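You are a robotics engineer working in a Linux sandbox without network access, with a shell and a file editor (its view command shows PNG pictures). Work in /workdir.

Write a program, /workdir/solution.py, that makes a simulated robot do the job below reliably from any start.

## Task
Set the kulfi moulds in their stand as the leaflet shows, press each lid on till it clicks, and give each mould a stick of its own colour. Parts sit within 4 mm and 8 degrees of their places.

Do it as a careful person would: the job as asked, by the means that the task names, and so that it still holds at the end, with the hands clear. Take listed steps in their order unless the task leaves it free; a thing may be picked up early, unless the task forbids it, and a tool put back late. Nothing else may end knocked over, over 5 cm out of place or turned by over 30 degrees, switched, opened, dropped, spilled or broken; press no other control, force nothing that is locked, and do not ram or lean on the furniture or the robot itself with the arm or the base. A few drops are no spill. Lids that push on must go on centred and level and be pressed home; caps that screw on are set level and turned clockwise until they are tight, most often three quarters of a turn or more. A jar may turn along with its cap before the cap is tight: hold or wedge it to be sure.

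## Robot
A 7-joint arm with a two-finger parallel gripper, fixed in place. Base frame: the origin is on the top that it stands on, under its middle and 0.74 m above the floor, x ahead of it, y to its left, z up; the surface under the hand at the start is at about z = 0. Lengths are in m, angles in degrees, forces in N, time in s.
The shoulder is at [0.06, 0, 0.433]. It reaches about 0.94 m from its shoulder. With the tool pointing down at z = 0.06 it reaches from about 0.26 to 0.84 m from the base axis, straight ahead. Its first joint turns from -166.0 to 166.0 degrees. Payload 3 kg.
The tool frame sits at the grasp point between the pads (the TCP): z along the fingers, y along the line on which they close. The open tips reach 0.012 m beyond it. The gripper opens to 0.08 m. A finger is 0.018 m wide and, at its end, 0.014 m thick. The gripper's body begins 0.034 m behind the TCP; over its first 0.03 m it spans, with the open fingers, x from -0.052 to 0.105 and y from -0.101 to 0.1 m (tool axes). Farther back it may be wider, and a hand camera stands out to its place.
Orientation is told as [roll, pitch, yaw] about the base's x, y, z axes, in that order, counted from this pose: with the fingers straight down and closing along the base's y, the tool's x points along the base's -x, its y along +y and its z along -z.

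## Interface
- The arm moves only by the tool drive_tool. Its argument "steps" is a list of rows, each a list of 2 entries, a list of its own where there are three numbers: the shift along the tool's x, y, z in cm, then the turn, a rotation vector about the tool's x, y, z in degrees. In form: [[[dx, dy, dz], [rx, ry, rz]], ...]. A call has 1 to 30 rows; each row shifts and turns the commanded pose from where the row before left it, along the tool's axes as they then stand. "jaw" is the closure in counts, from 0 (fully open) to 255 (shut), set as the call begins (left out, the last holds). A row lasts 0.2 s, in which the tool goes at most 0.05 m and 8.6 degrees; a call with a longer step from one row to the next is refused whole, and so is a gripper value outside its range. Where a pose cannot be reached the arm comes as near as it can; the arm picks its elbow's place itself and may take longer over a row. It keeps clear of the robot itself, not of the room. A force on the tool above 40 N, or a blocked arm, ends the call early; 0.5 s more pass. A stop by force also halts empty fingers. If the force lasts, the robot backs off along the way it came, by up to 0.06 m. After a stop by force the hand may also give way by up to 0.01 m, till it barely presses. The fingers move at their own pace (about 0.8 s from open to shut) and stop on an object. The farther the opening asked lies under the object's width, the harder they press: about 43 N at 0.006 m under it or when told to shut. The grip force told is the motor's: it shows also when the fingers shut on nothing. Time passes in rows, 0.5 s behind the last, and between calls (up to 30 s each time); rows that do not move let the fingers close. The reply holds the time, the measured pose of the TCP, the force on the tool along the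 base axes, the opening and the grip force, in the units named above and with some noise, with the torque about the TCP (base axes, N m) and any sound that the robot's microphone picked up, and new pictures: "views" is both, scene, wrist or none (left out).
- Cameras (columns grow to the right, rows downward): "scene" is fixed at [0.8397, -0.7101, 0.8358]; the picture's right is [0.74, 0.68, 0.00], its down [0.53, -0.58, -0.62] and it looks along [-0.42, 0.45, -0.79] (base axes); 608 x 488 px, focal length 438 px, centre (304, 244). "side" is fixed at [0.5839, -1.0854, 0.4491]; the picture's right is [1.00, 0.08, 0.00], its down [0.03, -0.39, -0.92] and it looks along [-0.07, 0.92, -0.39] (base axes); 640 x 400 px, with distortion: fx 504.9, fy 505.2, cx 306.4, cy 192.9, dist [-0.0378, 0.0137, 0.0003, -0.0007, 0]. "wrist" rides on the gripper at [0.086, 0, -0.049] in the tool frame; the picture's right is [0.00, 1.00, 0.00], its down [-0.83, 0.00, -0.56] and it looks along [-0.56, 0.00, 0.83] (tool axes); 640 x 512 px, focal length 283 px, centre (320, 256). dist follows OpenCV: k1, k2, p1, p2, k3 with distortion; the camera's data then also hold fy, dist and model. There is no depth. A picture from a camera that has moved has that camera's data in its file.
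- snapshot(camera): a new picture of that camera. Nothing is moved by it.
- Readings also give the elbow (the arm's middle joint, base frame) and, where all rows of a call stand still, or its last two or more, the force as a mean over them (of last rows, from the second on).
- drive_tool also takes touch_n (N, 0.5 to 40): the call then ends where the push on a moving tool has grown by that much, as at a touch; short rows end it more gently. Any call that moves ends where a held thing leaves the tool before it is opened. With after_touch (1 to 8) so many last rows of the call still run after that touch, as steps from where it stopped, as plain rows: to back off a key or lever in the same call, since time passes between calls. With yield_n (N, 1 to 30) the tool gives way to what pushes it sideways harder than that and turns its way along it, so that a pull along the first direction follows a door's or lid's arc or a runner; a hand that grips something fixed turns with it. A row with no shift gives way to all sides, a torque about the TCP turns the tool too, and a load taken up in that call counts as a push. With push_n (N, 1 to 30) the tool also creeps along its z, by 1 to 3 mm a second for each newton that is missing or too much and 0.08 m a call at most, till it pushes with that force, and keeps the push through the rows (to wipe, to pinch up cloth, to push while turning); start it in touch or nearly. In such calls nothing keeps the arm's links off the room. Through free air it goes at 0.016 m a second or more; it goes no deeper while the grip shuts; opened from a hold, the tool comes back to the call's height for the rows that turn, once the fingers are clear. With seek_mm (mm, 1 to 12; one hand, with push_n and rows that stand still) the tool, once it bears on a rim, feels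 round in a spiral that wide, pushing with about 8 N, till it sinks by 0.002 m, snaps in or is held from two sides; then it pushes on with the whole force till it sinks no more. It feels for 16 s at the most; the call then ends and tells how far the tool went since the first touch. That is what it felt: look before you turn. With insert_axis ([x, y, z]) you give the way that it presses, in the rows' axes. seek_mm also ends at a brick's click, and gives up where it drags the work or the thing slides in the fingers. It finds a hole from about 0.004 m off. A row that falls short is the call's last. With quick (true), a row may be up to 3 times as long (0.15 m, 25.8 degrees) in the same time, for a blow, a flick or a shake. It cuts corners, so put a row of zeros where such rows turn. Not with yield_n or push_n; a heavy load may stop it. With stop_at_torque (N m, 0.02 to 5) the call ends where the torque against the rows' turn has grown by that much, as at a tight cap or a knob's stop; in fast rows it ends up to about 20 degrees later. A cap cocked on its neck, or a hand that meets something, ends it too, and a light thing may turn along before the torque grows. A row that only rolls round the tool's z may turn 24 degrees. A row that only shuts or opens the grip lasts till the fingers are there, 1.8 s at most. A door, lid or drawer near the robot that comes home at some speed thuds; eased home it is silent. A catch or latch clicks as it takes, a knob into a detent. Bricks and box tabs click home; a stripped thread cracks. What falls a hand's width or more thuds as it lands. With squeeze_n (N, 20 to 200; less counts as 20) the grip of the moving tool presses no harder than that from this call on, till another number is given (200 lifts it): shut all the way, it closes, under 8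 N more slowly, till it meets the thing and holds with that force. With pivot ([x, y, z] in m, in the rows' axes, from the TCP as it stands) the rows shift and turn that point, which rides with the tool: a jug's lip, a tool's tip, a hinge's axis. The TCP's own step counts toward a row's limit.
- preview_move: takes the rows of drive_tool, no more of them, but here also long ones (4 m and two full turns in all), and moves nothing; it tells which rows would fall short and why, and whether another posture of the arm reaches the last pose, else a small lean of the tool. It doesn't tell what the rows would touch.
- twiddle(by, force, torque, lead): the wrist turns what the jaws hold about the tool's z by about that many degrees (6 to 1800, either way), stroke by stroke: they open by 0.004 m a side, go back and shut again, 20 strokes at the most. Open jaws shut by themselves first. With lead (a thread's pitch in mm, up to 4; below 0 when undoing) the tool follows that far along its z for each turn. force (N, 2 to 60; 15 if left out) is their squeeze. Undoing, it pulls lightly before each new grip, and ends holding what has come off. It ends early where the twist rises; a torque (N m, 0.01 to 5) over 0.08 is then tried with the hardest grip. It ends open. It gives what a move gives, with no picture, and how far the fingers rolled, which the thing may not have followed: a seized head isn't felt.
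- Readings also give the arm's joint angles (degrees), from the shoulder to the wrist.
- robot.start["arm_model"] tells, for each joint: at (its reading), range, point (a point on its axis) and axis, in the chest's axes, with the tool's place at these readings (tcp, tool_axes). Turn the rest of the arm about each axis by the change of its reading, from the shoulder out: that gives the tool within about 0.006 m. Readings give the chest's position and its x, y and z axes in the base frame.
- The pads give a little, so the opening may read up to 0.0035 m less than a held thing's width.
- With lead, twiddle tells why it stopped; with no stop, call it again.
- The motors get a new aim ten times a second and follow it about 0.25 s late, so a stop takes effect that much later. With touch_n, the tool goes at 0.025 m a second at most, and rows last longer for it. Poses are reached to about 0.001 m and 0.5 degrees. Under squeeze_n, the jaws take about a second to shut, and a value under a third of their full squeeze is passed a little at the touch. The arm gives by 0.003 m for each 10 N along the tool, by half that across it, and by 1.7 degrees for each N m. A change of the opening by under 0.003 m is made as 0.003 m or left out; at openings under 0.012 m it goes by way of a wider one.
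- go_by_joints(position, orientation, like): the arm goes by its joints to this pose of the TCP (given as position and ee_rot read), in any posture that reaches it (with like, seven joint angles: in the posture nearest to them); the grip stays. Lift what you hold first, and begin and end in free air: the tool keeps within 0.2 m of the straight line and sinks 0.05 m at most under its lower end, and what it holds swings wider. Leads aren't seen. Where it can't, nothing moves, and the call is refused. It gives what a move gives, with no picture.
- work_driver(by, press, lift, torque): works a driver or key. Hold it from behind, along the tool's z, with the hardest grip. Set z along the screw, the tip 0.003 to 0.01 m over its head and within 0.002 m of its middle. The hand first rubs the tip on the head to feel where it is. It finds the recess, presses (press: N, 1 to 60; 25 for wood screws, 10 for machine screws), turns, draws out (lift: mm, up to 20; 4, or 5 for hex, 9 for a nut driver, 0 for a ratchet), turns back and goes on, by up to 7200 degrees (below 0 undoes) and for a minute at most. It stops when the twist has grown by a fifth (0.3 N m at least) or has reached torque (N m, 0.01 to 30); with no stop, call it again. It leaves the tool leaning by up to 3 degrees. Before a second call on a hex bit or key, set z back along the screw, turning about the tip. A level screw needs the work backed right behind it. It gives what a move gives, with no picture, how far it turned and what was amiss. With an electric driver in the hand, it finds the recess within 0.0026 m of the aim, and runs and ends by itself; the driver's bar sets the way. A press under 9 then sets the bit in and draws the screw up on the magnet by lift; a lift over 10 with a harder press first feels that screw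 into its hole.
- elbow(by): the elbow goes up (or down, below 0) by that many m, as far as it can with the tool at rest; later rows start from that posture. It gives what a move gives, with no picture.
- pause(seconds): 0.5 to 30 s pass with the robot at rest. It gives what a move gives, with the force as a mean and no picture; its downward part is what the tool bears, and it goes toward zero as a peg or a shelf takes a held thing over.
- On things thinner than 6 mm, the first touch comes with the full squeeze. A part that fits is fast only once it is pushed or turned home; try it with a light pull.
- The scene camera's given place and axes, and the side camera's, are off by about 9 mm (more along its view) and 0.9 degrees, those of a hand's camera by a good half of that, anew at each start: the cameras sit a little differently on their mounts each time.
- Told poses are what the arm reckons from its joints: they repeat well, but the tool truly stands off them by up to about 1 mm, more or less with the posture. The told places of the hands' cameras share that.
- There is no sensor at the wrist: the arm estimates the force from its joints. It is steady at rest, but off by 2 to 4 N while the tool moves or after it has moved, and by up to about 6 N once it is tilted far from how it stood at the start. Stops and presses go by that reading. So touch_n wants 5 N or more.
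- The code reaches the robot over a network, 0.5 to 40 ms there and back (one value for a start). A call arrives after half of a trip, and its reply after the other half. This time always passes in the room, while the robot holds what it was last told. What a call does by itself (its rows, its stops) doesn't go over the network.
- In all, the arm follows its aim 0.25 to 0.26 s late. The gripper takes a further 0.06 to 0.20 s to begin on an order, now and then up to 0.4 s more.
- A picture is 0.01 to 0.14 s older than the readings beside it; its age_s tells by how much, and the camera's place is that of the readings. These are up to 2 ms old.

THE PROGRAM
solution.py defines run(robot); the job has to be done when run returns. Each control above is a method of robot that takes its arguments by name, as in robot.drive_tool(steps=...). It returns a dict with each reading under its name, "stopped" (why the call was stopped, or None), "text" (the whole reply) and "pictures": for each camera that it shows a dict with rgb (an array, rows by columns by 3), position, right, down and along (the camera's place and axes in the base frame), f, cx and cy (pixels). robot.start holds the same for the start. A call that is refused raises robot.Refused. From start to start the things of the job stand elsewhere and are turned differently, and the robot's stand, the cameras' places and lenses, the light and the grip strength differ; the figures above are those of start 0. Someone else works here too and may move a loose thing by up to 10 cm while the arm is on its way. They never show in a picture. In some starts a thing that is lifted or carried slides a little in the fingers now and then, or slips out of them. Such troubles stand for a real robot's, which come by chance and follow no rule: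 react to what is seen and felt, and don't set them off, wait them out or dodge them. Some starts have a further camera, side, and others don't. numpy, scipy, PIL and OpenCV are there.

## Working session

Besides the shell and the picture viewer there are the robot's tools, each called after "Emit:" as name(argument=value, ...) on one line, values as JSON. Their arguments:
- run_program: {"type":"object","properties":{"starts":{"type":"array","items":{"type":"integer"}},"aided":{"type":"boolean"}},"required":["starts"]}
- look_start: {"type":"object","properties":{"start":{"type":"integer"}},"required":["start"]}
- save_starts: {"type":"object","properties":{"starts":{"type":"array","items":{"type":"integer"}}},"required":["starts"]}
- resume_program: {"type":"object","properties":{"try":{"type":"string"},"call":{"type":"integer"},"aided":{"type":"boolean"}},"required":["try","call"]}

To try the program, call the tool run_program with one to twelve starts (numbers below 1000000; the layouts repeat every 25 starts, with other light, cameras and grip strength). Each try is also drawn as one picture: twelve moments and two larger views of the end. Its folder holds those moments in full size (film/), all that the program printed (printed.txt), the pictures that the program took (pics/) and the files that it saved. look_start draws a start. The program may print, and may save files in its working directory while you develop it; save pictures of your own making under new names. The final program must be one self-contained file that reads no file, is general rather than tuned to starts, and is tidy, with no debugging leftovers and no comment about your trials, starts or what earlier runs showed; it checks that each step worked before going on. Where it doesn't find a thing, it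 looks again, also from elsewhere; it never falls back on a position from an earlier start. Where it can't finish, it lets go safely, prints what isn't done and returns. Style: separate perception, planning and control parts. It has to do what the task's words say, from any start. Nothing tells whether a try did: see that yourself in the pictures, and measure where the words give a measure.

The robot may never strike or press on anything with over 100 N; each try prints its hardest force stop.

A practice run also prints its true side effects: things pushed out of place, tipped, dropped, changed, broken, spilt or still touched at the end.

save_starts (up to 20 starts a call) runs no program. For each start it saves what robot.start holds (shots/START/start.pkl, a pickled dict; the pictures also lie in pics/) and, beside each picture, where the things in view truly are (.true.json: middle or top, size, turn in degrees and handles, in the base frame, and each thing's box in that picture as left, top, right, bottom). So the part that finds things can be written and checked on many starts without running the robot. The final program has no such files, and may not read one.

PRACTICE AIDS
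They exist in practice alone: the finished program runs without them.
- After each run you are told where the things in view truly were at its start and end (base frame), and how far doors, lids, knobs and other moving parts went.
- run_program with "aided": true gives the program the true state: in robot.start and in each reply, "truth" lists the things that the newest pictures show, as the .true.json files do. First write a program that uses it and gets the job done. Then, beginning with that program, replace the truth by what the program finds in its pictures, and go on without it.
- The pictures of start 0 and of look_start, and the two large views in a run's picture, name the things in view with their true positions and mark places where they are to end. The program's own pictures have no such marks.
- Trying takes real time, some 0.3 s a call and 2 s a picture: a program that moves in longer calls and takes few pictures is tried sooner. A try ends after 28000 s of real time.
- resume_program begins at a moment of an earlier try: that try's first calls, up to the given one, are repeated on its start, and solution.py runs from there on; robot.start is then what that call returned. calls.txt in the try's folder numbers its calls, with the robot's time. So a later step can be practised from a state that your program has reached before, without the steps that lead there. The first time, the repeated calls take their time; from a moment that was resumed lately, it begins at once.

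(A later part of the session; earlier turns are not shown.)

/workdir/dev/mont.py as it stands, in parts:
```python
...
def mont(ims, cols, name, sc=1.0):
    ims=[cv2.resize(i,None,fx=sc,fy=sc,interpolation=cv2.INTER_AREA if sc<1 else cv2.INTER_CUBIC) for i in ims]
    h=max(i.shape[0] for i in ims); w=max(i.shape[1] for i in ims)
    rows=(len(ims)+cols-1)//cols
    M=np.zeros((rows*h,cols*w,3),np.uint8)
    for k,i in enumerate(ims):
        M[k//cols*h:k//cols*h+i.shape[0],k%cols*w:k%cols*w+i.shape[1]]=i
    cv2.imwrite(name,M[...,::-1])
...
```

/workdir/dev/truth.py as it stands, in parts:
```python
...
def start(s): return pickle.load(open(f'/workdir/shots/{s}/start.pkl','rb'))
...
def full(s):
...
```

```bash
cd /workdir && cat src/p0_head.py src/p2_plan.py src/p3_ctrl.py
```

```text
"""Set the kulfi moulds in their stand as the leaflet shows, press a lid on each and add its stick.

Parts: the kit and its geometry, perception, planning, control, and the job itself.
Lengths are in metres, angles in degrees, places in the base frame unless said otherwise.
"""
from dataclasses import dataclass, field

import cv2
import numpy as np
from scipy.optimize import least_squares
from scipy.spatial.transform import Rotation

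# ======================================================================================
# The kit and its geometry
# ======================================================================================

COLOURS = ("pink", "yellow", "green")
UP = np.array([0.0, 0.0, 1.0])

MOULD_HEIGHT, MOULD_RADIUS, MOULD_FOOT_RADIUS, MOULD_WALL = 0.075, 0.021, 0.014, 0.0014
LID_HEIGHT, LID_RADIUS, BOSS_HEIGHT, BOSS_RADIUS = 0.012, 0.0246, 0.004, 0.0083
STICK_LENGTH, HANDLE_LENGTH, HANDLE_RADIUS, SHAFT_RADIUS = 0.104, 0.044, 0.006, 0.0025
HEIGHT = {"mould": MOULD_HEIGHT, "lid": LID_HEIGHT, "stick": STICK_LENGTH}
RADIUS = {"mould": MOULD_RADIUS, "lid": LID_RADIUS, "stick": HANDLE_RADIUS}

STAND_HALF, STAND_TOP, STAND_FLOOR = np.array([0.105, 0.070]), 0.048, 0.006
HOLE_RADIUS, HOLE_PITCH = 0.0191, 0.068
TRAY_FLOOR, TRAY_RIM, TRAY_BAR = 0.008, 0.014, 0.044
TRAY_PITCH, LID_ROW, STICK_ROW = 0.078, -0.070, 0.062
SHEET_WIDTH, SHEET_HEIGHT, SHEET_SLOPE = 0.42, 0.297, 60.0


def turn(axis, angle):
    return Rotation.from_euler(axis, angle, degrees=True).as_matrix()


def unit(vector):
    return vector / np.linalg.norm(vector, axis=-1, keepdims=True)


def dot(a, b):
    return (a * b).sum(-1)


def azimuth(vector):
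    return float(np.degrees(np.arctan2(vector[1], vector[0])))


def wrap(angle):
    return (angle + 180.0) % 360.0 - 180.0


def at_height(point, z):
    return np.array([point[0], point[1], z])


def apart(a, b):
    """The distance of two places as seen from above."""
    return float(np.hypot(a[0] - b[0], a[1] - b[1]))


@dataclass
class Pose:
    """A frame: its origin, and its axes as columns."""
    p: np.ndarray
    R: np.ndarray

    def outward(self, points):
        return self.p + np.asarray(points, float) @ self.R.T

    def inward(self, points):
        return (np.asarray(points, float) - self.p) @ self.R

    def shifted(self, shift):
        return Pose(self.p + shift, self.R)

    def raised(self, height):
        return self.shifted(height * UP)

    @property
    def yaw(self):
        return azimuth(self.R[:, 0])


def on_bench(place, yaw):
    return Pose(at_height(place, 0.0), turn("z", yaw))


@dataclass(eq=False)
class Part:
    """An upright mould, lid or stick; top is the middle of its upper face (a lid's without the boss)."""
    kind: str
    colour: str
    top: np.ndarray

    def __str__(self):
        return f"{self.colour} {self.kind}"


@dataclass(eq=False)
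class Socket:
    """One place in the stand; row 0 is the back row, column 0 the left one."""
    row: int
    column: int
    colour: str
    parts: dict = field(default_factory=dict)

    @property
    def local(self):
        return np.array([self.column - 1.0, 0.5 - self.row, 0.0]) * HOLE_PITCH

    def __str__(self):
        return f"{('back', 'front')[self.row]} {('left', 'middle', 'right')[self.column]} place"


@dataclass
class Bench:
    """What is known of the things. The y axes of stand, trays and leaflet point to the back."""
    stand: Pose = None
    leaflet: Pose = None
    trays: list = field(default_factory=list)
    loose: list = field(default_factory=list)
    sockets: list = field(default_factory=list)

    def parts(self):
        return self.loose + [part for socket in self.sockets for part in socket.parts.values()]


class Trouble(Exception):
    """A step did not work."""


# ======================================================================================
# Planning: the arm's reach
# ======================================================================================

SHOULDER = np.array([0.06, 0.0, 0.433])
UPPER_ARM, FOREARM, CRANK, WRIST_SIDE, WRIST_LENGTH = 0.316, 0.384, 0.0825, 0.088, 0.207
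JOINT_LOW = np.array([-155.0, -95.0, -155.0, 36.0, -85.0, -29.0, -202.0])
JOINT_HIGH = np.array([155.0, 96.0, 155.0, 172.0, 85.0, 170.0, 112.0])
TOOL_DOWN = np.diag([-1.0, 1.0, -1.0])
ROLLS = np.radians(np.arange(JOINT_LOW[6], JOINT_HIGH[6], 2.0))


def tool_axes(heading, lean=0.0):
    """Fingers down, closing across the heading, their tips leaning ahead; the camera is behind."""
    return turn("z", heading) @ turn("y", -lean) @ TOOL_DOWN


def posture(pose):
    """The joint angles with the elbow upright that reach a pose, or None."""
    q7, branch = np.tile(ROLLS, 2), np.repeat([1.0, -1.0], len(ROLLS))
    along = pose.R[:, 2]
    side = np.outer(-np.cos(q7), pose.R[:, 0]) + np.outer(np.sin(q7), pose.R[:, 1])
    wrist = pose.p - WRIST_LENGTH * along - WRIST_SIDE * side - SHOULDER
    first, second = np.hypot(UPPER_ARM, CRANK), np.hypot(FOREARM, CRANK)
    with np.errstate(invalid="ignore"):
        q4 = (np.arccos((dot(wrist, wrist) - first ** 2 - second ** 2) / (2 * first * second))
              + np.arctan(CRANK / UPPER_ARM) + np.arctan(CRANK / FOREARM))
        cos, sin = np.cos(q4)[:, None], np.sin(q4)[:, None]
        ahead = UPPER_ARM * cos + CRANK * sin + FOREARM
        aside = CRANK * cos - UPPER_ARM * sin - CRANK
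        q6 = (np.arctan2(dot(side, wrist), wrist @ along)
              + branch * np.arccos(ahead[:, 0] / np.hypot(dot(side, wrist), wrist @ along)))
    forearm = np.outer(np.cos(q6), along) + np.sin(q6)[:, None] * side
    across = (wrist - ahead * forearm) / aside
    upper, crank = cos * forearm - sin * across, sin * forearm + cos * across
    elbow_axis, wrist_axis = np.cross(forearm, across), np.cross(side, along)
    q5 = np.arctan2(dot(np.cross(forearm, elbow_axis), wrist_axis), dot(elbow_axis, wrist_axis))
    sign = np.where(dot(upper[:, :2], crank[:, :2]) * upper[:, 2] < 0, -1.0, 1.0)
    q2 = sign * np.arccos(np.clip(upper[:, 2], -1, 1))
    q1 = np.arctan2(sign * upper[:, 1], sign * upper[:, 0])
    level = np.c_[np.cos(q2) * np.cos(q1), np.cos(q2) * np.sin(q1), -np.sin(q2)]
    q3 = np.arctan2(dot(np.cross(upper, level), crank), dot(level, crank))
    joints = np.degrees(np.c_[q1, q2, q3, q4, q5, q6, q7])
    usable = ((joints >= JOINT_LOW) & (joints <= JOINT_HIGH)).all(1) & (np.abs(elbow_axis[:, 2]) < 0.3)
    usable &= np.cross(wrist, elbow_axis)[:, 2] > 0
    if not usable.any():
        return None
    cost = np.abs(elbow_axis[:, 2]) + np.abs(q5) / 20 + np.abs(q3) / 20
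    return joints[np.where(usable, cost, np.inf).argmin()]


# ======================================================================================
# Planning: keeping clear
# ======================================================================================

def hull_points(low, high, low_end=None, high_end=None, spacing=0.006):
    """Points on a block whose (x, y) bounds go from low..high to low_end..high_end along z."""
    counts = [int(np.ceil(abs(b - a) / spacing)) + 1 for a, b in zip(low, high)]
    grid = np.stack(np.meshgrid(*[np.linspace(0, 1, n) for n in counts]), -1).reshape(-1, 3)
    grid = grid[((grid == 0) | (grid == 1)).any(1)]
    start, stop = np.tile(low, (len(grid), 1)), np.tile(high, (len(grid), 1))
    if low_end is not None:
        start[:, :2] += grid[:, 2:] * np.subtract(low_end, low[:2])
        stop[:, :2] += grid[:, 2:] * np.subtract(high_end, high[:2])
    return start + grid * (stop - start)


def ring_points(radius, heights, count=24):
    angles = np.linspace(0, 2 * np.pi, count, endpoint=False)
    return np.concatenate([np.c_[r * np.cos(angles), r * np.sin(angles), np.full(count, z)]
                           for r, z in np.broadcast(radius, heights)])


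FINGER_TIP, FINGER_HALF_WIDTH = 0.012, 0.009
HAND_BODY = np.concatenate([
    hull_points((-0.029, -0.103, -0.115), (0.029, 0.103, -0.034), (-0.019, -0.101), (0.019, 0.101), 0.009),
    hull_points((-0.052, -0.017, -0.082), (-0.030, 0.017, -0.043), spacing=0.009),
    hull_points((-0.013, -0.014, -0.013), (0.013, 0.014, 0.013), spacing=0.009) @ turn("y", -34).T
    + [0.089, 0.0, -0.062],
    np.linspace([0.03, 0.0, -0.098], [0.08, 0.0, -0.070], 7),
    ring_points(0.046, np.arange(-0.24, -0.10, 0.02))])
FINGER = np.concatenate([
    hull_points((-0.009, 0.0, -0.007), (0.009, 0.014, FINGER_TIP), (-0.009, 0.0), (0.009, 0.012), 0.005),
    hull_points((-0.0105, 0.008, -0.027), (0.0105, 0.026, -0.007), (-0.009, 0.0), (0.009, 0.014), 0.007)])


def finger_points(opening):
    finger = FINGER + [0.0, opening / 2, 0.0]
    return np.concatenate([finger, finger * [1, -1, 1]])


def part_points(kind):
    """Points on a part, counted from its top."""
    if kind == "mould":
        return ring_points(np.linspace(MOULD_RADIUS, MOULD_FOOT_RADIUS, 6), np.linspace(0, -MOULD_HEIGHT, 6), 16)
    if kind == "lid":
        return ring_points(LID_RADIUS, [0.0, -LID_HEIGHT])
    return ring_points(0.004, np.linspace(0, -STICK_LENGTH, 12), 4)


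@dataclass
class Solid:
    """A block about a frame's origin, or an upright cylinder."""
    frame: Pose
    half: np.ndarray
    cylinder: bool = False

    def distance(self, points):
        local = np.abs(self.frame.inward(points))
        if self.cylinder:
            excess = np.stack([np.hypot(local[..., 0], local[..., 1]), local[..., 2]], -1) - self.half[1:]
        else:
            excess = local - self.half
        return np.linalg.norm(np.maximum(excess, 0), axis=-1) + np.minimum(excess.max(-1), 0)


def block(frame, low, high):
    return Solid(Pose(frame.outward(np.add(low, high) / 2), frame.R), np.subtract(high, low) / 2)


def post(top, radius, height):
    return Solid(Pose(top - height / 2 * UP, np.eye(3)), np.array([radius, radius, height / 2]), True)


def sheet_frame(leaflet):
    """The leaflet's face: the origin in the middle of its lower edge, y up the slope."""
    return Pose(leaflet.p, leaflet.R @ turn("x", SHEET_SLOPE))


def obstacles(bench, without=()):
    base = on_bench((0.0, 0.0), 0.0)
    solids = [block(base, (-2, -2, -0.1), (2, 2, 0.0)),
              block(base, (-0.3, -0.22, 0.072), (0.151, 0.22, 0.10)),
              post(at_height(SHOULDER, 0.5), 0.075, 0.5),
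              block(bench.stand, (*-STAND_HALF, 0.0), (*STAND_HALF, STAND_TOP))]
    if bench.leaflet is not None:
        half = SHEET_WIDTH / 2 + 0.01
        solids.append(block(sheet_frame(bench.leaflet), (-half, 0, -0.03), (half, SHEET_HEIGHT + 0.01, 0.012)))
    for tray in bench.trays:
        solids += [block(tray, (-0.12, -0.1, 0.0), (0.12, 0.093, TRAY_FLOOR)),
                   block(tray, (-0.12, -0.1, 0.0), (0.12, -0.095, TRAY_RIM)),
                   block(tray, (-0.12, 0.088, 0.0), (0.12, 0.093, TRAY_RIM)),
                   block(tray, (-0.12, -0.1, 0.0), (-0.114, 0.093, TRAY_RIM)),
                   block(tray, (0.114, -0.1, 0.0), (0.12, 0.093, TRAY_RIM)),
                   block(tray, (-0.101, 0.049, 0.0), (0.101, 0.075, TRAY_BAR))]
        solids += [post(tray.outward([k * TRAY_PITCH, 0, TRAY_RIM]), 0.02, TRAY_RIM) for k in (-1, 0, 1)]
    for part in bench.parts():
        if part not in without:
            solids.append(post(part.top, RADIUS[part.kind], HEIGHT[part.kind]))
            if part.kind == "lid":
                solids.append(post(part.top + BOSS_HEIGHT * UP, BOSS_RADIUS, BOSS_HEIGHT))
    return solids


def clearance(solids, poses, points, enough=0.012):
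    """The least gap between the solids and the tool's points at these poses, up to enough."""
    middle = (points.min(0) + points.max(0)) / 2
    size = np.linalg.norm(points - middle, axis=1).max()
    gap = enough
    for pose in poses:
        placed, centre = pose.outward(points), pose.outward(middle)
        lowest = placed[:, 2].min()
        for solid in solids:
            summit = solid.frame.p[2] + np.abs(solid.frame.R[2]) @ solid.half
            if summit + gap > lowest and solid.distance(centre) < size + gap:
                gap = min(gap, solid.distance(placed[placed[:, 2] < summit + gap]).min())
    return gap


def between(start, end, spacing=0.02, turning=10.0):
    """Poses on the straight way from one pose to the next, the last included."""
    swing = Rotation.from_matrix(end.R @ start.R.T).as_rotvec()
    count = int(max(1, np.ceil(np.linalg.norm(end.p - start.p) / spacing),
                    np.ceil(np.degrees(np.linalg.norm(swing)) / turning)))
    return [Pose(start.p + share * (end.p - start.p), Rotation.from_rotvec(share * swing).as_matrix() @ start.R)
            for share in np.arange(1, count + 1) / count]


# ======================================================================================
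# Planning: grasps and ways
# ======================================================================================

OPENING = {"mould": 0.056, "lid": 0.061, "stick": 0.030}
LIFT = {"mould": 0.025, "lid": 0.025, "stick": 0.046}
CRUISE = {"mould": 0.205, "lid": 0.150, "stick": 0.250}
TIP_GAP = 0.0015


@dataclass
class Grasp:
    """A way to take a part: down from entry by hover to grip, and back the same way."""
    heading: float
    lean: float
    entry: Pose
    hover: Pose
    grip: Pose
    merit: float = 0.0


def grip_pose(part, heading, lean):
    axes = tool_axes(heading, lean)
    if part.kind != "lid":
        depth = 0.005 if part.kind == "mould" else 0.015
        return Pose(part.top - depth * UP - axes @ [0.0, 0.0, 0.0035], axes)
    # A lid is low: the fingers stay above the tray's rim, their lowest corner near its middle.
    corner = np.array([FINGER_HALF_WIDTH * np.sign(lean), 0.0, FINGER_TIP])
    middle = corner * [0.7 * min(1.0, abs(lean) / 20.0), 1.0, 1.0]
    low = part.top[2] - LID_HEIGHT + TRAY_RIM - TRAY_FLOOR + TIP_GAP
    return Pose(at_height(part.top - axes @ middle, low - (axes @ corner)[2]), axes)


def rate_grasp(part, solids, heading, lean):
    """The best grasp with this heading and lean, or None."""
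    grip = grip_pose(part, heading, lean)
    hover = grip.raised(LIFT[part.kind])
    if posture(grip) is None or posture(hover) is None:
        return None
    fingers = finger_points(OPENING[part.kind])
    gap = min(clearance(solids, [grip, hover], HAND_BODY),
              clearance([s for s in solids if s.frame.p[2] + s.half[2] > TRAY_RIM + 1e-4], [grip], fingers) + 0.004)
    if gap < 0.002:
        return None
    held = grip.inward(part.top + part_points(part.kind))
    everything = np.concatenate([HAND_BODY, fingers, held])
    outward = azimuth(part.top - SHOULDER)
    for out, swerve in ((0, 0), (0.04, 0), (0.08, 0), (0.08, 40), (0.08, -40), (0.13, 0), (0.13, 40), (0.13, -40)):
        entry = Pose(at_height(grip.p, CRUISE[part.kind]) + turn("z", outward + swerve)[:, 0] * out, grip.R)
        way = between(hover, entry)
        if all(posture(pose) is not None for pose in way[::-2]):
            way_gap = clearance(solids, way, everything)
            if way_gap > min(gap, 0.007) - 0.001:
                return Grasp(heading, lean, entry, hover, grip, min(gap, way_gap) - 0.01 * out)
    return None


def plan_grasps(bench, part):
    """Grasps of a loose part, the best first: roomy, upright and with the wrist far from its stops."""
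    solids = obstacles(bench, [part])
    outward = azimuth(part.top - SHOULDER)
    found = []
    for tilt in range(0, 50, 4):
        if found and max(grasp.merit for grasp in found) > 0.012 - 0.0003 * tilt - 0.002:
            break
        for lean in {tilt, -tilt}:
            for offset in range(-120, 220, 10):
                grasp = rate_grasp(part, solids, outward + offset, lean)
                if grasp:
                    grasp.merit -= 0.0003 * tilt + 0.00001 * abs(offset - 20)
                    found.append(grasp)
    return sorted(found, key=lambda grasp: -grasp.merit)


@dataclass
class Hold:
    """A part in the fingers: its top and its upward axis in the tool's frame."""
    part: Part
    lean: float
    top: np.ndarray
    axis: np.ndarray

    def tool_pose(self, top, heading):
        """Where the tool has to be for the part to stand upright with its top here."""
        axes = tool_axes(heading, self.lean)
        axes = Rotation.from_rotvec(np.cross(axes @ self.axis, UP)).as_matrix() @ axes
        return Pose(top - axes @ self.top, axes)


DROP = {"mould": 0.055, "lid": 0.030, "stick": 0.075}


def carry_way(start, start_heading, end, end_heading):
    """A straight way that turns about the vertical from one heading to the other, however far that is."""
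    count = int(np.ceil(max(1e-3, abs(end_heading - start_heading)) / 60))
    swing = end_heading - start_heading
    rest = Rotation.from_matrix(turn("z", -swing) @ end.R @ start.R.T).as_rotvec()
    return [Pose(start.p + share * (end.p - start.p),
                 turn("z", share * swing) @ Rotation.from_rotvec(share * rest).as_matrix() @ start.R)
            for share in np.arange(1, count + 1) / count]


def plan_placings(bench, hold, top, start, start_heading, without=()):
    """Headings with which a held part can be carried from start and set with its top here, the best first."""
    kind = hold.part.kind
    solids = obstacles(bench, [hold.part, *without])
    points = np.concatenate([HAND_BODY, finger_points(OPENING[kind])])
    outward = azimuth(top - SHOULDER)
    rated = []
    for offset in range(-120, 220, 10):
        heading = outward + offset
        seat = hold.tool_pose(top, heading)
        over = Pose(at_height(seat.p, CRUISE[kind]), seat.R)
        way = [start] + carry_way(start, start_heading, over, heading) + [seat]
        gap = clearance(solids, [seat, seat.raised(0.02), over], points)
        if gap < 0.002:
            continue
        joints = [posture(pose) for a, b in zip(way, way[1:]) for pose in between(a, b, 0.08, 30.0)]
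        if all(q is not None for q in joints):
            rated.append((gap - 0.00002 * abs(heading - start_heading) - 0.00004 * abs(joints[-1][4]), heading))
    return [heading for _, heading in sorted(rated, reverse=True)]


# ======================================================================================
# Control
# ======================================================================================

FULL_OPENING = 0.08


def jaw_counts(opening):
    return int(round(255 * (1 - np.clip(opening / FULL_OPENING, 0, 1))))


def told_pose(reading):
    return Pose(np.array(reading["position"], float), turn("xyz", reading["ee_rot"]) @ TOOL_DOWN)


def angle_between(a, b):
    return float(np.degrees(Rotation.from_matrix(a.R.T @ b.R).magnitude()))


class Arm:
    """Moves the tool to poses in the base frame, and keeps track of the commanded pose."""

    def __init__(self, robot):
        self.robot = robot
        self.reading = robot.start
        self.aim = self.pose

    @property
    def pose(self):
        return told_pose(self.reading)

    @property
    def width(self):
        return self.reading["width"]

    def rows(self, way, step, turning):
        rows, at = [], self.aim
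        for goal in way:
            for pose in between(at, goal, step, turning):
                swing = Rotation.from_matrix(at.R.T @ pose.R).as_rotvec(degrees=True)
                rows.append(([(100 * at.inward(pose.p)).tolist(), swing.tolist()], pose))
                at = pose
        return rows

    def note(self, reading, aim):
        """Take in a reply; tell whether the tool came to its aim."""
        self.reading = reading
        arrived = (not reading["stopped"] and np.linalg.norm(self.pose.p - aim.p) < 0.004
                   and angle_between(self.pose, aim) < 2.0)
        self.aim = aim if arrived else self.pose
        return arrived

    def drive(self, way, step=0.035, turning=8.0, **options):
        """Go through these poses; tell whether the last one was reached."""
        rows = self.rows(way, step, turning)
        for first in range(0, len(rows), 30):
            batch = rows[first:first + 30]
            if not self.note(self.robot.drive_tool(steps=[row for row, _ in batch], **options), batch[-1][1]):
                return False
        return True

    def can_drive(self, way):
        reply = self.robot.preview_move(steps=[row for row, _ in self.rows(way, 1.0, 90.0)])
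        return "would fall short" not in reply

    def swing_to(self, pose):
        """Go to a pose by the joints, ending with the elbow upright."""
        angles = Rotation.from_matrix(pose.R @ TOOL_DOWN).as_euler("xyz", degrees=True)
        reply = self.robot.go_by_joints(position=pose.p.tolist(), orientation=angles.tolist(),
                                        like=posture(pose).tolist())
        return self.note(reply, pose)

    def set_jaws(self, opening, **options):
        self.drive([self.aim], jaw=jaw_counts(opening), **options)
```

```bash
cd /workdir && cat dev/truth.py dev/mont.py dev/simbench.py dev/plantest.py dev/base.py dev/meas.py dev/ex4.py; ls runs runs/008_start3 shots/0; cat shots/0/pics/*wrist*.true.json 2>/dev/null | head -50
```

```text
import json, glob, pickle, numpy as np
def things(s):
    out=[]
    for f in sorted(glob.glob(f'/workdir/shots/{s}/pics/*.true.json')):
        for t in json.load(open(f))['things']:
            if not any(o['name']==t['name'] and np.linalg.norm(np.subtract(o['centre'],t['centre']))<.004 for o in out): out.append(t)
    return out
def start(s): return pickle.load(open(f'/workdir/shots/{s}/start.pkl','rb'))
if __name__=='__main__':
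    names=set()
    for s in range(40):
        T=things(s); d=start(s)
        names|={(t['name'],tuple(t['size'])) for t in T}
        st=[t for t in T if t['name']=='kulfi stand'][0]
        r=[np.hypot(*t['centre'][:2]) for t in T]
        print(s,len(T),st['centre'],st['yaw'],sorted({t['yaw'] for t in T if 'mould' in t['name']}),'r %.3f %.3f'%(min(r),max(r)),d['position'],d['ee_rot'],d['chest position'],list(d['pictures']),d['pictures']['wrist']['f'])
    for n in sorted(names): print(n)
def full(s):
    "all 19 things: dict kind -> list of (colour, xy); the unlisted lids follow from their tray"
    T=things(s); out={'mould':[], 'stick':[], 'lid':[]}
    for t in T:
        n=t['name'].split()
        if n[-1]=='stand': out['stand']=(np.array(t['centre'][:2]),t['yaw'])
        elif n[-1]=='lid': pass
        else: out[n[-1]].append((n[0],np.array(t['centre'][:2]),t['yaw']))
    for c,p,y in out['mould']:
        a=np.radians(y); out['lid'].append(('white',p+.07*np.array([np.sin(a),-np.cos(a)]),y))
    return out
import pickle, cv2, numpy as np, sys
def mont(ims, cols, name, sc=1.0):
    ims=[cv2.resize(i,None,fx=sc,fy=sc,interpolation=cv2.INTER_AREA if sc<1 else cv2.INTER_CUBIC) for i in ims]
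    h=max(i.shape[0] for i in ims); w=max(i.shape[1] for i in ims)
    rows=(len(ims)+cols-1)//cols
    M=np.zeros((rows*h,cols*w,3),np.uint8)
    for k,i in enumerate(ims):
        M[k//cols*h:k//cols*h+i.shape[0],k%cols*w:k%cols*w+i.shape[1]]=i
    cv2.imwrite(name,M[...,::-1])
if __name__=='__main__':
    for a,rng in enumerate([range(0,12),range(12,25)]):
        ims=[]
        for s in rng:
            d=pickle.load(open(f'shots/{s}/start.pkl','rb'))
            im=d['pictures']['scene']['rgb'].copy()
            cv2.putText(im,str(s),(10,40),0,1.2,(255,255,0),2); ims.append(im)
        mont(ims,4,f'view/scenes{a}.png',0.8)
import sys; sys.path.insert(0,'/workdir/dev')
from truth import full
def make_bench(M,s):
    np=M.np; F=full(s); b=M.Bench()
    for k in('mould','lid','stick'):
        for c,p,y in F[k]: b.loose.append(M.Part(k,c,np.r_[p,.008+M.HEIGHT[k]]))
    b.stand=M.on_bench(*F['stand'])
    for g in (F['mould'][:3],F['mould'][3:]):
        c=np.mean([e[1] for e in g],0); d=max((a[1]-e[1] for a in g for e in g),key=lambda d:d@M.turn('z',g[0][2])[:2,0])
        b.trays.append(M.on_bench(c,M.azimuth(d)))
    pat=[['yellow','green','pink'],['pink','green','yellow']]
    b.sockets=[M.Socket(r,c,pat[r][c]) for r in(0,1) for c in range(3)]
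    return b
import sys,time,types
M=types.ModuleType('M'); sys.modules['M']=M
exec(open('/workdir/src/p0_head.py').read()+open('/workdir/src/p2_plan.py').read(),M.__dict__)
from simbench import *
import numpy as np
for s in map(int,sys.argv[1:]):
    b=make_bench(M,s); t=time.time(); line=f'{s:2d}'
    for k in('mould','lid','stick'):
        L=sorted([p for p in b.loose if p.kind==k],key=lambda p:M.apart(p.top,M.SHOULDER))
        res={}
        for i in (2,3,1,4,0,5):
            p=L[i]; G=M.plan_grasps(b,p); b.loose.remove(p)
            if G: g=G[0]; res[i]=f'{g.heading-M.azimuth(p.top-M.SHOULDER):.0f}/{g.lean}/{(g.merit+.0003*abs(g.lean))*1000:.0f}'
            else: res[i]='NONE'
        line+=' | '+' '.join(res[i] for i in (0,1,4,5))
    print(line,'%.0fs'%(time.time()-t),flush=True)
import numpy as np, pickle, cv2
from scipy.spatial.transform import Rotation as Rot
R0=np.diag([-1.,1.,-1.])
def Rz(a): return Rot.from_euler('z',a,degrees=True).as_matrix()
def Ry(a): return Rot.from_euler('y',a,degrees=True).as_matrix()
def Rx(a): return Rot.from_euler('x',a,degrees=True).as_matrix()
def pose_of(r):
    return np.array(r['position'],float), Rot.from_euler('xyz',r['ee_rot'],degrees=True).as_matrix()@R0
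def ori(yaw,lean=0.):
    "fingers lean toward heading yaw by lean"
    return Rz(yaw)@Ry(-lean)@R0
def rows_between(p0,R0_,p1,R1,step=0.04,turn=8.0):
    rv=Rot.from_matrix(R0_.T@R1).as_rotvec()
    n=int(max(1,np.ceil(np.linalg.norm(p1-p0)/step),np.ceil(np.degrees(np.linalg.norm(rv))/turn)))
    rows=[];R=R0_
    for i in range(n):
        rows.append([list(map(float,R.T@(p1-p0)/n*100)),list(map(float,np.degrees(rv)/n))])
        R=R@Rot.from_rotvec(rv/n).as_matrix()
    return rows
class Arm:
    def __init__(s,robot):
        s.r=robot; s.last=robot.start
    def pose(s): return pose_of(s.last)
    def go(s,p,R,step=0.04,**kw):
        p0,Ra=s.pose()
        rows=rows_between(p0,Ra,np.array(p,float),R,step)
        while rows:
            k=dict(kw)
            if len(rows)>30: k.pop('views',None)
            s.last=s.r.drive_tool(steps=rows[:30],**k); rows=rows[30:]
            if s.last['stopped']: print('STOP',s.last['stopped']); break
        return s.last
def look_at(cam,target,up):
    "tool pose that puts the wrist camera at cam looking at target; picture's down toward up"
    al=np.array(target,float)-cam; al/=np.linalg.norm(al)
    dn=np.array(up,float); dn=dn-al*(dn@al); dn/=np.linalg.norm(dn)
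    rt=np.cross(dn,al)
    C=np.array([[0,1,0],[-.8285,0,-.56],[-.56,0,.8285]]).T
    R=np.array([rt,dn,al]).T@C.T
    R=Rot.from_matrix(R).as_matrix()
    return np.array(cam)-R@np.array([.086,0,-.049]),R
import sys,pickle; sys.path.insert(0,'/workdir/dev')
from base import *; from mont import mont
from scipy.optimize import least_squares
from scipy.ndimage import map_coordinates
np.set_printoptions(precision=4,suppress=True,linewidth=150)
MC=np.array([[0,1,0],[-.8269,0,-.5623],[-.5623,0,.8269]]).T; MC=Rot.from_matrix(MC).as_matrix()
MP=np.array([.0858,0,-.049])
class View:
    def __init__(s,d):
        w=d['pictures']['wrist']; s.rgb=w['rgb']; s.im=cv2.GaussianBlur(s.rgb.astype(np.float32),(0,0),.6)
        Rc=Rot.from_matrix(np.array([w['right'],w['down'],w['along']]).T).as_matrix()
        s.Rt=Rc@MC.T; s.pt=np.array(d['position']); s.f=w['f']
    def cam(s,m): return s.pt+s.Rt@(MP+m[:3]), s.Rt@MC@Rot.from_rotvec(m[3:6]).as_matrix()
    def proj(s,P,m):
        p,R=s.cam(m); q=(P-p)@R; return q[...,:2]/q[...,2:]*s.f+[319.5,255.5]
    def back(s,uv,z,m):
        p,R=s.cam(m); uv=np.array(uv,float); d=np.c_[(uv-[319.5,255.5])/s.f,np.ones(len(uv))]@R.T
        return p+d*((z-p[2])/d[:,2])[:,None]
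o=pickle.load(open(f'/workdir/runs/005_start0/out.pkl','rb'))
V=[View(d) for d in o[5:] if d['pictures']]+[View(pickle.load(open(f'/workdir/runs/004_start0/out.pkl','rb'))[0])]
th=np.linspace(0,2*np.pi,60,endpoint=False)
def circ(c,r): return np.array(c)+r*np.c_[np.cos(th),np.sin(th),0*th]
def line(a,b): return np.array(a)+np.linspace(.03,.97,30)[:,None]*(np.array(b)-a)
names='mx my mz rx ry rz sx sy syaw px py rh sz L W t0x t0y t0a t1x t1y t1a pitch dl rl zl rm zm'.split()
x0=dict(zip(names,[0]*6+[.474,-.279,-41,.066,.066,.0185,.048,.21,.14,.3233,-.066,-38,.689,-.444,-50,.078,.0705,.0245,.020,.021,.083]))
def model(x):
    g=dict(zip(names,x)); C=[]
    Rs=Rz(g['syaw']); c=np.array([g['sx'],g['sy'],g['sz']])
    for i in(-1,0,1):
        for j in(-.5,.5): C.append(('hole',circ(c+Rs@[i*g['px'],j*g['py'],0],g['rh'])))
    K=[c+Rs@[a*g['L']/2,b*g['W']/2,0] for a,b in((-1,-1),(1,-1),(1,1),(-1,1))]
    for k in range(4): C.append(('edge',line(K[k],K[(k+1)%4])))
    for t in '01':
        Rt=Rz(g[f't{t}a']); c=np.array([g[f't{t}x'],g[f't{t}y'],0])
        for i in(-1,0,1):
            C.append(('rim',circ(c+Rt@[i*g['pitch'],0,g['zm']],g['rm'])))
            C.append(('lid',circ(c+Rt@[i*g['pitch'],-g['dl'],g['zl']],g['rl'])))
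    return C
def search(v,uv,rng):
    t=np.gradient(uv,axis=0); n=np.c_[t[:,1],-t[:,0]]; n/=np.linalg.norm(n,axis=1)[:,None]
    s=np.arange(-rng-1,rng+1.01,.25); P=uv[:,None]+s[None,:,None]*n[:,None]
    pr=np.stack([map_coordinates(v.im[...,k],[P[...,1],P[...,0]],order=3,prefilter=False) for k in range(3)],-1)
    g=np.linalg.norm(np.gradient(pr,axis=1),axis=2)*4; w=g*np.exp(-.5*(s/rng)**2); w[:,:4]=0; w[:,-4:]=0
    k=w.argmax(1); i=np.arange(len(k))
    for _ in range(4): k=np.clip(k+(g[i,k+1]>g[i,k])*1-(g[i,k-1]>g[i,k])*1,1,len(s)-2)
    a,b,c=g[i,k-1],g[i,k],g[i,k+1]; d=s[k]+.25*np.clip(.5*(a-c)/np.minimum(a-2*b+c,-1e-6),-1,1)
    ok=(b>4)&(uv[:,0]>5)&(uv[:,0]<635)&(uv[:,1]>5)&(uv[:,1]<500)&~((uv[:,1]>335)&(abs(uv[:,0]-320)>100))
    return uv+d[:,None]*n,n,ok
def fit(x,free,rng,views):
    C=model(x); obs=[]
    for v in views:
        E=[search(v,v.proj(P,x[:6]),rng) for k,P in C]
        e,n,ok=[np.concatenate(z) for z in zip(*E)]
        P=np.concatenate([P for k,P in C]); p,R=v.cam(x[:6]); ok&=(P-p)@R[:,2]>.03
        obs.append((e,n,ok))
    idx=[names.index(n) for n in free]; sc=np.array([1. if n[-1]=='a' or n=='syaw' else .001 for n in free])
    def res(d):
        y=x.copy(); y[idx]+=d*sc; P=np.concatenate([P for k,P in model(y)])
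        return np.concatenate([(((v.proj(P,y[:6])-e)*n).sum(1))[ok] for v,(e,n,ok) in zip(views,obs)])
    r=least_squares(res,np.zeros(len(idx)),loss='cauchy',f_scale=max(.4,rng/4)); y=x.copy(); y[idx]+=r.x*sc
    print(rng,np.median(abs(r.fun))); return y
if __name__=='__main__':
    x=np.array([x0[n] for n in names],float)
    for rng in (8,6,4): x=fit(x,names[:6]+['px','py','rh'],rng,[V[7],V[8]])
    for rng in (8,6,4,3): x=fit(x,names[:6]+['px','py','rh','dl'],rng,V)
    for rng in (3,2,2,1.5): x=fit(x,names,rng,V)
    print({n:round(float(a),5) for n,a in zip(names,x)}); np.save('/workdir/dev/x0.npy',x)
    ims=[]
    for v in (V[0],V[2],V[4],V[8]):
        im=cv2.resize(v.rgb,None,fx=1.5,fy=1.5,interpolation=cv2.INTER_CUBIC)
        for k,P in model(x):
            for u in v.proj(P,x[:6]):
                if abs(u).max()<2000: cv2.circle(im,tuple(np.round((u+.5)*1.5-.5).astype(int)),1,(255,0,0),-1)
        ims.append(im[::-1,::-1][150:])
    mont(ims,2,'/workdir/view/a.png')
import pickle
def make_bench(T):
    b=Bench(); ms=[]
    for t in T:
        n=t['name'].split(); c=np.array(t['centre'])
        if n[-1]=='stand': st=(c,t['yaw'])
        elif n[-1]!='lid': b.loose.append(Part(n[-1],n[0],at_height(c,.008+HEIGHT[n[-1]])))
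        if n[-1]=='mould': ms.append((c,t['yaw'])); b.loose.append(Part('lid','white',at_height(c-turn('z',t['yaw'])[:,1]*.0702,.02)))
    b.stand=on_bench(*st)
    for g in (ms[:3],ms[3:]):
        c=np.mean([e[0] for e in g],0); d=max((a[0]-e[0] for a in g for e in g),key=lambda d:d@turn('z',g[0][1])[:,0])
        b.trays.append(on_bench(c,azimuth(d)))
    pat=[['yellow','green','pink'],['pink','green','yellow']]
    b.sockets=[Socket(r,c,pat[r][c]) for r in(0,1) for c in range(3)]
    return b
def run(robot):
    arm=Arm(robot); b=make_bench(robot.start['truth']); log=[]
    def rec(tag,pic=True):
        r=dict(arm.reading); r.pop('truth',None)
        if pic: s=robot.snapshot(camera='wrist'); r['pictures']=s['pictures']; r['truth']=s.get('truth')
        r['tag']=tag; log.append(r)
        extra=[l for l in r['text'].split('\n') if l.split(':')[0] not in ('time_s','position','ee_rot','force','ft_torque','width','grasp_force','joint angles','elbow','chest position','chest axes','joints allow a turn about the tool\'s z of')]
        print(tag,r['position'],r['ee_rot'],'F',r['force'],'w',r['width'],r['grasp_force'],extra)
    arm.drive([Pose(at_height(arm.aim.p,.34),arm.aim.R)])
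    try:
      for kind in ('mould','lid','stick'):
        for row in (0,1):
          for _ in range(3):
            pend=[s for s in b.sockets if s.row==row and kind not in s.parts]
            part=min([p for p in b.loose if p.kind==kind and (kind=='lid' or p.colour in [s.colour for s in pend])],key=lambda p:abs(apart(p.top,SHOULDER)-.52))
            sock=[s for s in pend if kind=='lid' or s.colour==part.colour][0]
            base=b.stand.outward(sock.local); mt=STAND_FLOOR+MOULD_HEIGHT
            top=at_height(base,{'mould':mt,'lid':mt+.002,'stick':mt+.006+HANDLE_LENGTH}[kind])
            for g in plan_grasps(b,part)[:10]:
                hold=Hold(part,g.lean,g.grip.inward(part.top),g.grip.R.T@UP)
                H=plan_placings(b,hold,top,g.entry,g.heading,list(sock.parts.values()))
                if H: break
            h=H[0]; print('==',part,np.round(part.top,3),'->',sock,round(g.heading),g.lean,round(h),np.round(posture(g.entry)))
            arm.set_jaws(OPENING[kind])
            arm.swing_to(g.entry); rec(kind+' entry')
            seat=hold.tool_pose(top,h); over=Pose(at_height(seat.p,CRUISE[kind]),seat.R); way=carry_way(g.entry,g.heading,over,h)
            print('preview',arm.can_drive([g.hover,g.grip,g.hover,g.entry]+way+[seat]))
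            arm.drive([g.hover]); rec(kind+' hover')
            arm.drive([g.grip],step=.01,touch_n=8); rec('down',False)
            arm.set_jaws(0,squeeze_n=30); rec('shut',False)
            arm.drive([g.hover],step=.012); arm.drive([g.entry]); rec(kind+' held')
            b.loose.remove(part)
            arm.drive(way); rec(kind+' over')
            arm.drive([seat.raised(DROP[kind])]); rec(kind+' above')
            if kind=='lid':
                arm.drive([seat.raised(.014)]); rec('lid near')
                arm.drive([seat.raised(-.003)],step=.004,touch_n=6); rec('touch',False)
                arm.drive([arm.aim]*8,push_n=28,insert_axis=(arm.aim.R.T@-UP).tolist()); arm.aim=arm.pose; rec('push')
            else:
                if kind=='stick': arm.drive([seat.raised(.064)]); rec('stick near')
                arm.drive([seat.raised(-.004)],step=.006,touch_n=6); rec('touch')
            arm.set_jaws(OPENING[kind]); 
            arm.drive([arm.aim.raised(.04)]); rec(kind+' left')
            arm.drive([over.raised(.02)])
            part.top=top; sock.parts[kind]=part
    finally:
        pickle.dump(log,open('out.pkl','wb'))
runs:
002_start1
004_start0
004_start1
005_start0
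006_start17
007_start0
008_start3

runs/008_start3:
calls.txt
film
film.png
out.pkl
pics
printed.txt
solution.py

shots/0:
pics
start.pkl
{"time_s": 0.0, "things": [{"name": "kulfi stand", "centre": [0.474, -0.279, 0.024], "size": [0.21, 0.14, 0.048], "yaw": -41.0, "tilt": 0, "foot_top_z": [0.0, 0.048], "box": [280, 110, 517, 326]}, {"name": "yellow kulfi mould", "centre": [0.323, -0.066, 0.046], "size": [0.042, 0.042, 0.075], "yaw": -38.0, "tilt": 0, "foot_top_z": [0.008, 0.083], "box": [635, 76, 640, 98]}, {"name": "yellow kulfi stick", "centre": [0.423, -0.065, 0.06], "size": [0.012, 0.012, 0.104], "yaw": -38.0, "tilt": 1, "foot_top_z": [0.008, 0.112], "box": [612, 198, 640, 220]}, {"name": "green kulfi mould", "centre": [0.385, -0.114, 0.046], "size": [0.042, 0.042, 0.075], "yaw": -38.0, "tilt": 0, "foot_top_z": [0.008, 0.083], "box": [548, 137, 640, 200]}, {"name": "green kulfi stick", "centre": [0.3, 0.031, 0.06], "size": [0.012, 0.012, 0.104], "yaw": -38.0, "tilt": 1, "foot_top_z": [0.008, 0.112]}, {"name": "pink kulfi mould", "centre": [0.262, -0.018, 0.046], "size": [0.042, 0.042, 0.075], "yaw": -38.0, "tilt": 0, "foot_top_z": [0.008, 0.083]}, {"name": "pink kulfi stick", "centre": [0.36, -0.018, 0.06], "size": [0.012, 0.012, 0.104], "yaw": -38.0, "tilt": 0, "foot_top_z": [0.008, 0.112]}, {"name": "pink kulfi mould", "centre": [0.689, -0.444, 0.046], "size": [0.042, 0.042, 0.075], "yaw": -50.0, "tilt": 0, "foot_top_z": [0.008, 0.083], "box": [241, 343, 274, 398]}, {"name": "pink kulfi stick", "centre": [0.786, -0.465, 0.06], "size": [0.012, 0.012, 0.104], "yaw": -50.0, "tilt": 0, "foot_top_z": [0.008, 0.112], "box": [243, 398, 258, 446]}, {"name": "green kulfi mould", "centre": [0.739, -0.504, 0.046], "size": [0.042, 0.042, 0.075], "yaw": -50.0, "tilt": 0, "foot_top_z":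 [0.008, 0.083], "box": [206, 363, 241, 415]}, {"name": "green kulfi stick", "centre": [0.686, -0.344, 0.06], "size": [0.012, 0.012, 0.104], "yaw": -50.0, "tilt": 1, "foot_top_z": [0.008, 0.112], "box": [323, 362, 333, 412]}, {"name": "yellow kulfi mould", "centre": [0.639, -0.384, 0.046], "size": [0.042, 0.042, 0.075], "yaw": -50.0, "tilt": 0, "foot_top_z": [0.008, 0.083], "box": [281, 321, 314, 377]}, {"name": "yellow kulfi stick", "centre": [0.737, -0.404, 0.06], "size": [0.012, 0.012, 0.104], "yaw": -50.0, "tilt": 1, "foot_top_z": [0.008, 0.112], "box": [281, 381, 292, 430]}, {"name": "mould lid", "centre": [0.219, -0.074, 0.016], "size": [0.049, 0.049, 0.016], "yaw": -38.0, "tilt": 0, "foot_top_z": [0.008, 0.024]}, {"name": "mould lid", "centre": [0.28, -0.122, 0.016], "size": [0.049, 0.049, 0.016], "yaw": -38.0, "tilt": 0, "foot_top_z": [0.008, 0.024], "box": [578, 0, 640, 53]}, {"name": "mould lid", "centre": [0.342, -0.169, 0.016], "size": [0.049, 0.049, 0.016], "yaw": -38.0, "tilt": 0, "foot_top_z": [0.008, 0.024], "box": [494, 71, 560, 134]}]}
```

View /workdir/start0/pics/000_scene.png

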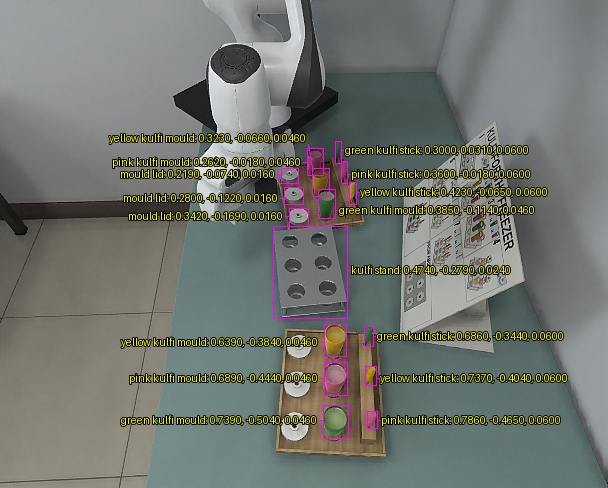

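```bash
cd /workdir && python - <<'E'
import sys; sys.path.insert(0,'dev')
from truth import *
for s in range(25):
    F=full(s); d=start(s)
    P=np.array([p for k in('mould','lid','stick') for c,p,y in F[k]])
    sc=d['pictures']['scene']
    print(s,F['stand'][0],F['stand'][1],'az %.0f'%np.degrees(np.arctan2(*F['stand'][0][::-1])),sorted({y for c,p,y in F['mould']}),'x %.2f..%.2f y %.2f..%.2f'%(P[:,0].min(),P[:,0].max(),P[:,1].min(),P[:,1].max()),np.round(d['position'],2),np.round(d['ee_rot']),np.round(sc['position'],2),'side' in d['pictures'])
E
ls runs/006_start17/pics runs/002_start1/pics | head -40
```

```text
0 [ 0.474 -0.279] -41.0 az -30 [-50.0, -38.0] x 0.22..0.79 y -0.55..0.03 [ 0.4  -0.35  0.25] [0. 0. 0.] [ 0.84 -0.71  0.84] True
1 [0.506 0.234] -136.0 az 25 [-139.0, -137.0] x 0.25..0.81 y -0.07..0.49 [0.42 0.24 0.36] [0. 0. 0.] [0.7  1.04 1.05] True
2 [ 0.529 -0.242] -172.0 az -25 [-180.0, 171.0] x 0.18..0.86 y -0.30..-0.15 [ 0.43 -0.2   0.29] [0. 0. 0.] [1.15 0.15 0.66] True
3 [0.523 0.186] 4.0 az 20 [0.0, 4.0] x 0.19..0.90 y 0.11..0.25 [0.27 0.34 0.36] [ 0.  0. -0.] [ 0.99 -0.45  1.15] True
4 [0.523 0.196] 9.0 az 21 [-18.0, 4.0] x 0.18..0.91 y 0.08..0.26 [ 0.45 -0.18  0.31] [-0.  0. -0.] [ 1.03 -0.23  0.82] True
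5 [0.532 0.203] -133.0 az 21 [-135.0, -127.0] x 0.23..0.79 y -0.09..0.49 [0.52 0.17 0.25] [ 0.  0. -0.] [0.73 0.94 0.6 ] True
6 [0.499 0.249] -133.0 az 27 [-135.0, -133.0] x 0.26..0.81 y -0.08..0.50 [0.38 0.35 0.33] [0. 0. 0.] [0.49 1.28 0.77] True
7 [ 0.462 -0.28 ] -37.0 az -31 [-62.0, -47.0] x 0.22..0.78 y -0.54..0.05 [ 0.38 -0.3   0.3 ] [0. 0. 0.] [ 0.91 -0.59  0.86] True
8 [0.52  0.169] -2.0 az 18 [-3.0, 11.0] x 0.18..0.89 y 0.10..0.26 [0.24 0.34 0.28] [ 0.  0. -0.] [ 1.82 -0.4   0.99] True
9 [0.539 0.185] 0.0 az 19 [0.0, 1.0] x 0.21..0.88 y 0.13..0.27 [ 0.48 -0.02  0.35] [0. 0. 0.] [ 1.26 -0.22  1.06] True
10 [ 0.525 -0.191] 175.0 az -20 [-177.0, 172.0] x 0.17..0.87 y -0.31..-0.15 [0.42 0.01 0.35] [ 0.  0. -0.] [ 1.21 -0.    0.65] True
11 [0.526 0.219] -126.0 az 23 [-132.0, -120.0] x 0.24..0.81 y -0.08..0.49 [0.44 0.32 0.28] [ 0.  0. -0.] [0.9  0.83 0.65] True
12 [0.523 0.168] 3.0 az 18 [-6.0, -5.0] x 0.17..0.87 y 0.11..0.26 [0.27 0.4  0.31] [0. 0. 0.] [ 1.   -0.07  0.86] True
13 [ 0.508 -0.233] -50.0 az -25 [-59.0, -45.0] x 0.20..0.79 y -0.55..0.05 [ 0.43 -0.22  0.3 ] [0. 0. 0.] [ 0.49 -0.83  0.85] True
14 [0.53  0.138] -5.0 az 15 [-8.0, -4.0] x 0.17..0.90 y 0.10..0.26 [ 0.43 -0.1   0.28] [0. 0. 0.] [ 1.13 -0.3   0.65] True
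15 [ 0.517 -0.219] -180.0 az -23 [-174.0, 171.0] x 0.16..0.86 y -0.31..-0.14 [0.54 0.08 0.3 ] [0. 0. 0.] [1.08 0.27 0.64] True
16 [0.522 0.141] 3.0 az 15 [-10.0, -3.0] x 0.16..0.86 y 0.10..0.25 [ 0.42 -0.2   0.28] [0. 0. 0.] [ 1.77 -0.51  0.98] True
17 [0.434 0.173] -137.0 az 22 [-132.0, -127.0] x 0.18..0.77 y -0.14..0.43 [ 0.42 -0.24  0.26] [0. 0. 0.] [0.48 0.72 0.83] True
18 [0.518 0.236] -137.0 az 24 [-137.0, -132.0] x 0.23..0.82 y -0.08..0.50 [0.53 0.06 0.29] [0. 0. 0.] [0.74 0.95 0.6 ] True
19 [0.523 0.165] -9.0 az 18 [-1.0, 9.0] x 0.17..0.89 y 0.09..0.25 [ 0.43 -0.14  0.25] [0. 0. 0.] [ 1.18 -0.19  0.66] True
20 [0.526 0.145] 5.0 az 15 [-5.0, -4.0] x 0.17..0.87 y 0.10..0.26 [0.3  0.42 0.26] [0. 0. 0.] [ 1.21 -0.27  1.07] True
21 [0.524 0.168] 4.0 az 18 [-3.0, 1.0] x 0.19..0.89 y 0.10..0.27 [ 0.43 -0.22  0.28] [ 0. -0.  0.] [ 1.07 -0.4   1.18] True
22 [0.534 0.2  ] 3.0 az 21 [-10.0, 9.0] x 0.17..0.88 y 0.09..0.25 [0.47 0.16 0.29] [0. 0. 0.] [1.26 0.09 0.66] True
23 [ 0.52  -0.197] -177.0 az -21 [-172.0, 179.0] x 0.17..0.87 y -0.31..-0.15 [ 0.4  -0.31  0.27] [0. 0. 0.] [1.05 0.23 0.72] True
24 [0.517 0.179] -2.0 az 19 [-4.0] x 0.18..0.88 y 0.10..0.25 [0.39 0.29 0.27] [0. 0. 0.] [ 1.14 -0.23  0.65] True
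runs/002_start1/pics:
000_scene.json
000_scene.png
000_side.json
000_side.png
000_wrist.json
000_wrist.png

runs/006_start17/pics:
000_scene.json
000_scene.png
000_side.json
000_side.png
000_wrist.json
000_wrist.png
030_wrist.json
030_wrist.png
031_wrist.json
031_wrist.png
032_wrist.json
032_wrist.png
033_wrist.json
033_wrist.png
043_side.json
043_side.png
047_side.json
047_side.png
050_side.json
050_side.png
054_side.json
054_side.png
057_side.json
057_side.png
061_side.json
061_side.png
062_wrist.json
062_wrist.png
```

```bash
cd /workdir && python - <<'E'
import sys,pickle; sys.path.insert(0,'dev')
from mont import mont
import numpy as np
ims=[]
for f in ('004_start0','004_start1'):
    o=pickle.load(open(f'runs/{f}/out.pkl','rb'))
    for d in o:
        if d.get('pictures') and 'wrist' in d['pictures']:
            w=d['pictures']['wrist']; print(f,d['position'],d['ee_rot'],w['position'],w['along'],w.get('age_s')); ims.append(w['rgb'][::-1,::-1])
print(len(ims), w.keys())
mont(ims[:12],4,'view/a.png',.6)
E
```

```text
004_start0 [0.4739, -0.2794, 0.3199] [0.0, -0.3, 49.1] [ 0.4174 -0.3458  0.3688] [ 0.3711  0.4273 -0.8245] 0.036
004_start0 [0.5386, -0.2036, 0.324] [-0.4, -26.1, 49.2] [ 0.4741 -0.2792  0.3297] [ 0.5722  0.6534 -0.4957] 0.027
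004_start0 [0.5096, -0.1158, 0.2984] [0.0, -39.5, 48.9] [ 0.446  -0.1903  0.2814] [ 0.6317  0.7227 -0.2806] 0.028
004_start0 [0.6318, -0.2211, 0.2965] [0.4, -40.3, 49.0] [ 0.5686 -0.2961  0.2786] [ 0.6275  0.7309 -0.2683] 0.052
004_start0 [0.4909, -0.1353, 0.223] [-0.1, -31.5, 49.0] [ 0.4261 -0.2111  0.2198] [ 0.5994  0.686  -0.4125] 0.041
004_start0 [0.6129, -0.2423, 0.2224] [0.1, -31.1, 48.7] [ 0.5479 -0.318   0.2199] [ 0.5979  0.6844 -0.4173] 0.031
004_start1 [0.5061, 0.2342, 0.3205] [-0.2, 0.0, -46.0] [0.446  0.2972 0.3698] [ 0.3895 -0.4066 -0.8265] 0.023
004_start1 [0.5747, 0.1627, 0.3245] [0.7, -26.1, -46.2] [0.5053 0.2347 0.3307] [ 0.6079 -0.6204 -0.4955] 0.05
004_start1 [0.6661, 0.1829, 0.2967] [-0.6, -40.0, -46.0] [0.5984 0.2544 0.2793] [ 0.6619 -0.6986 -0.2717] 0.034
004_start1 [0.5514, 0.0725, 0.2976] [0.1, -39.9, -45.7] [0.4826 0.1438 0.2804] [ 0.6723 -0.6882 -0.2728] 0.022
004_start1 [0.6471, 0.2036, 0.224] [-0.1, -31.2, -46.1] [0.5778 0.276  0.2215] [ 0.6305 -0.6555 -0.4157] 0.02
004_start1 [0.53, 0.0927, 0.2217] [0.2, -31.3, -46.0] [0.461  0.1653 0.2193] [ 0.6337 -0.6533 -0.4143] 0.019
12 dict_keys(['position', 'right', 'down', 'along', 'f', 'cx', 'cy', 'age_s', 'rgb'])
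```

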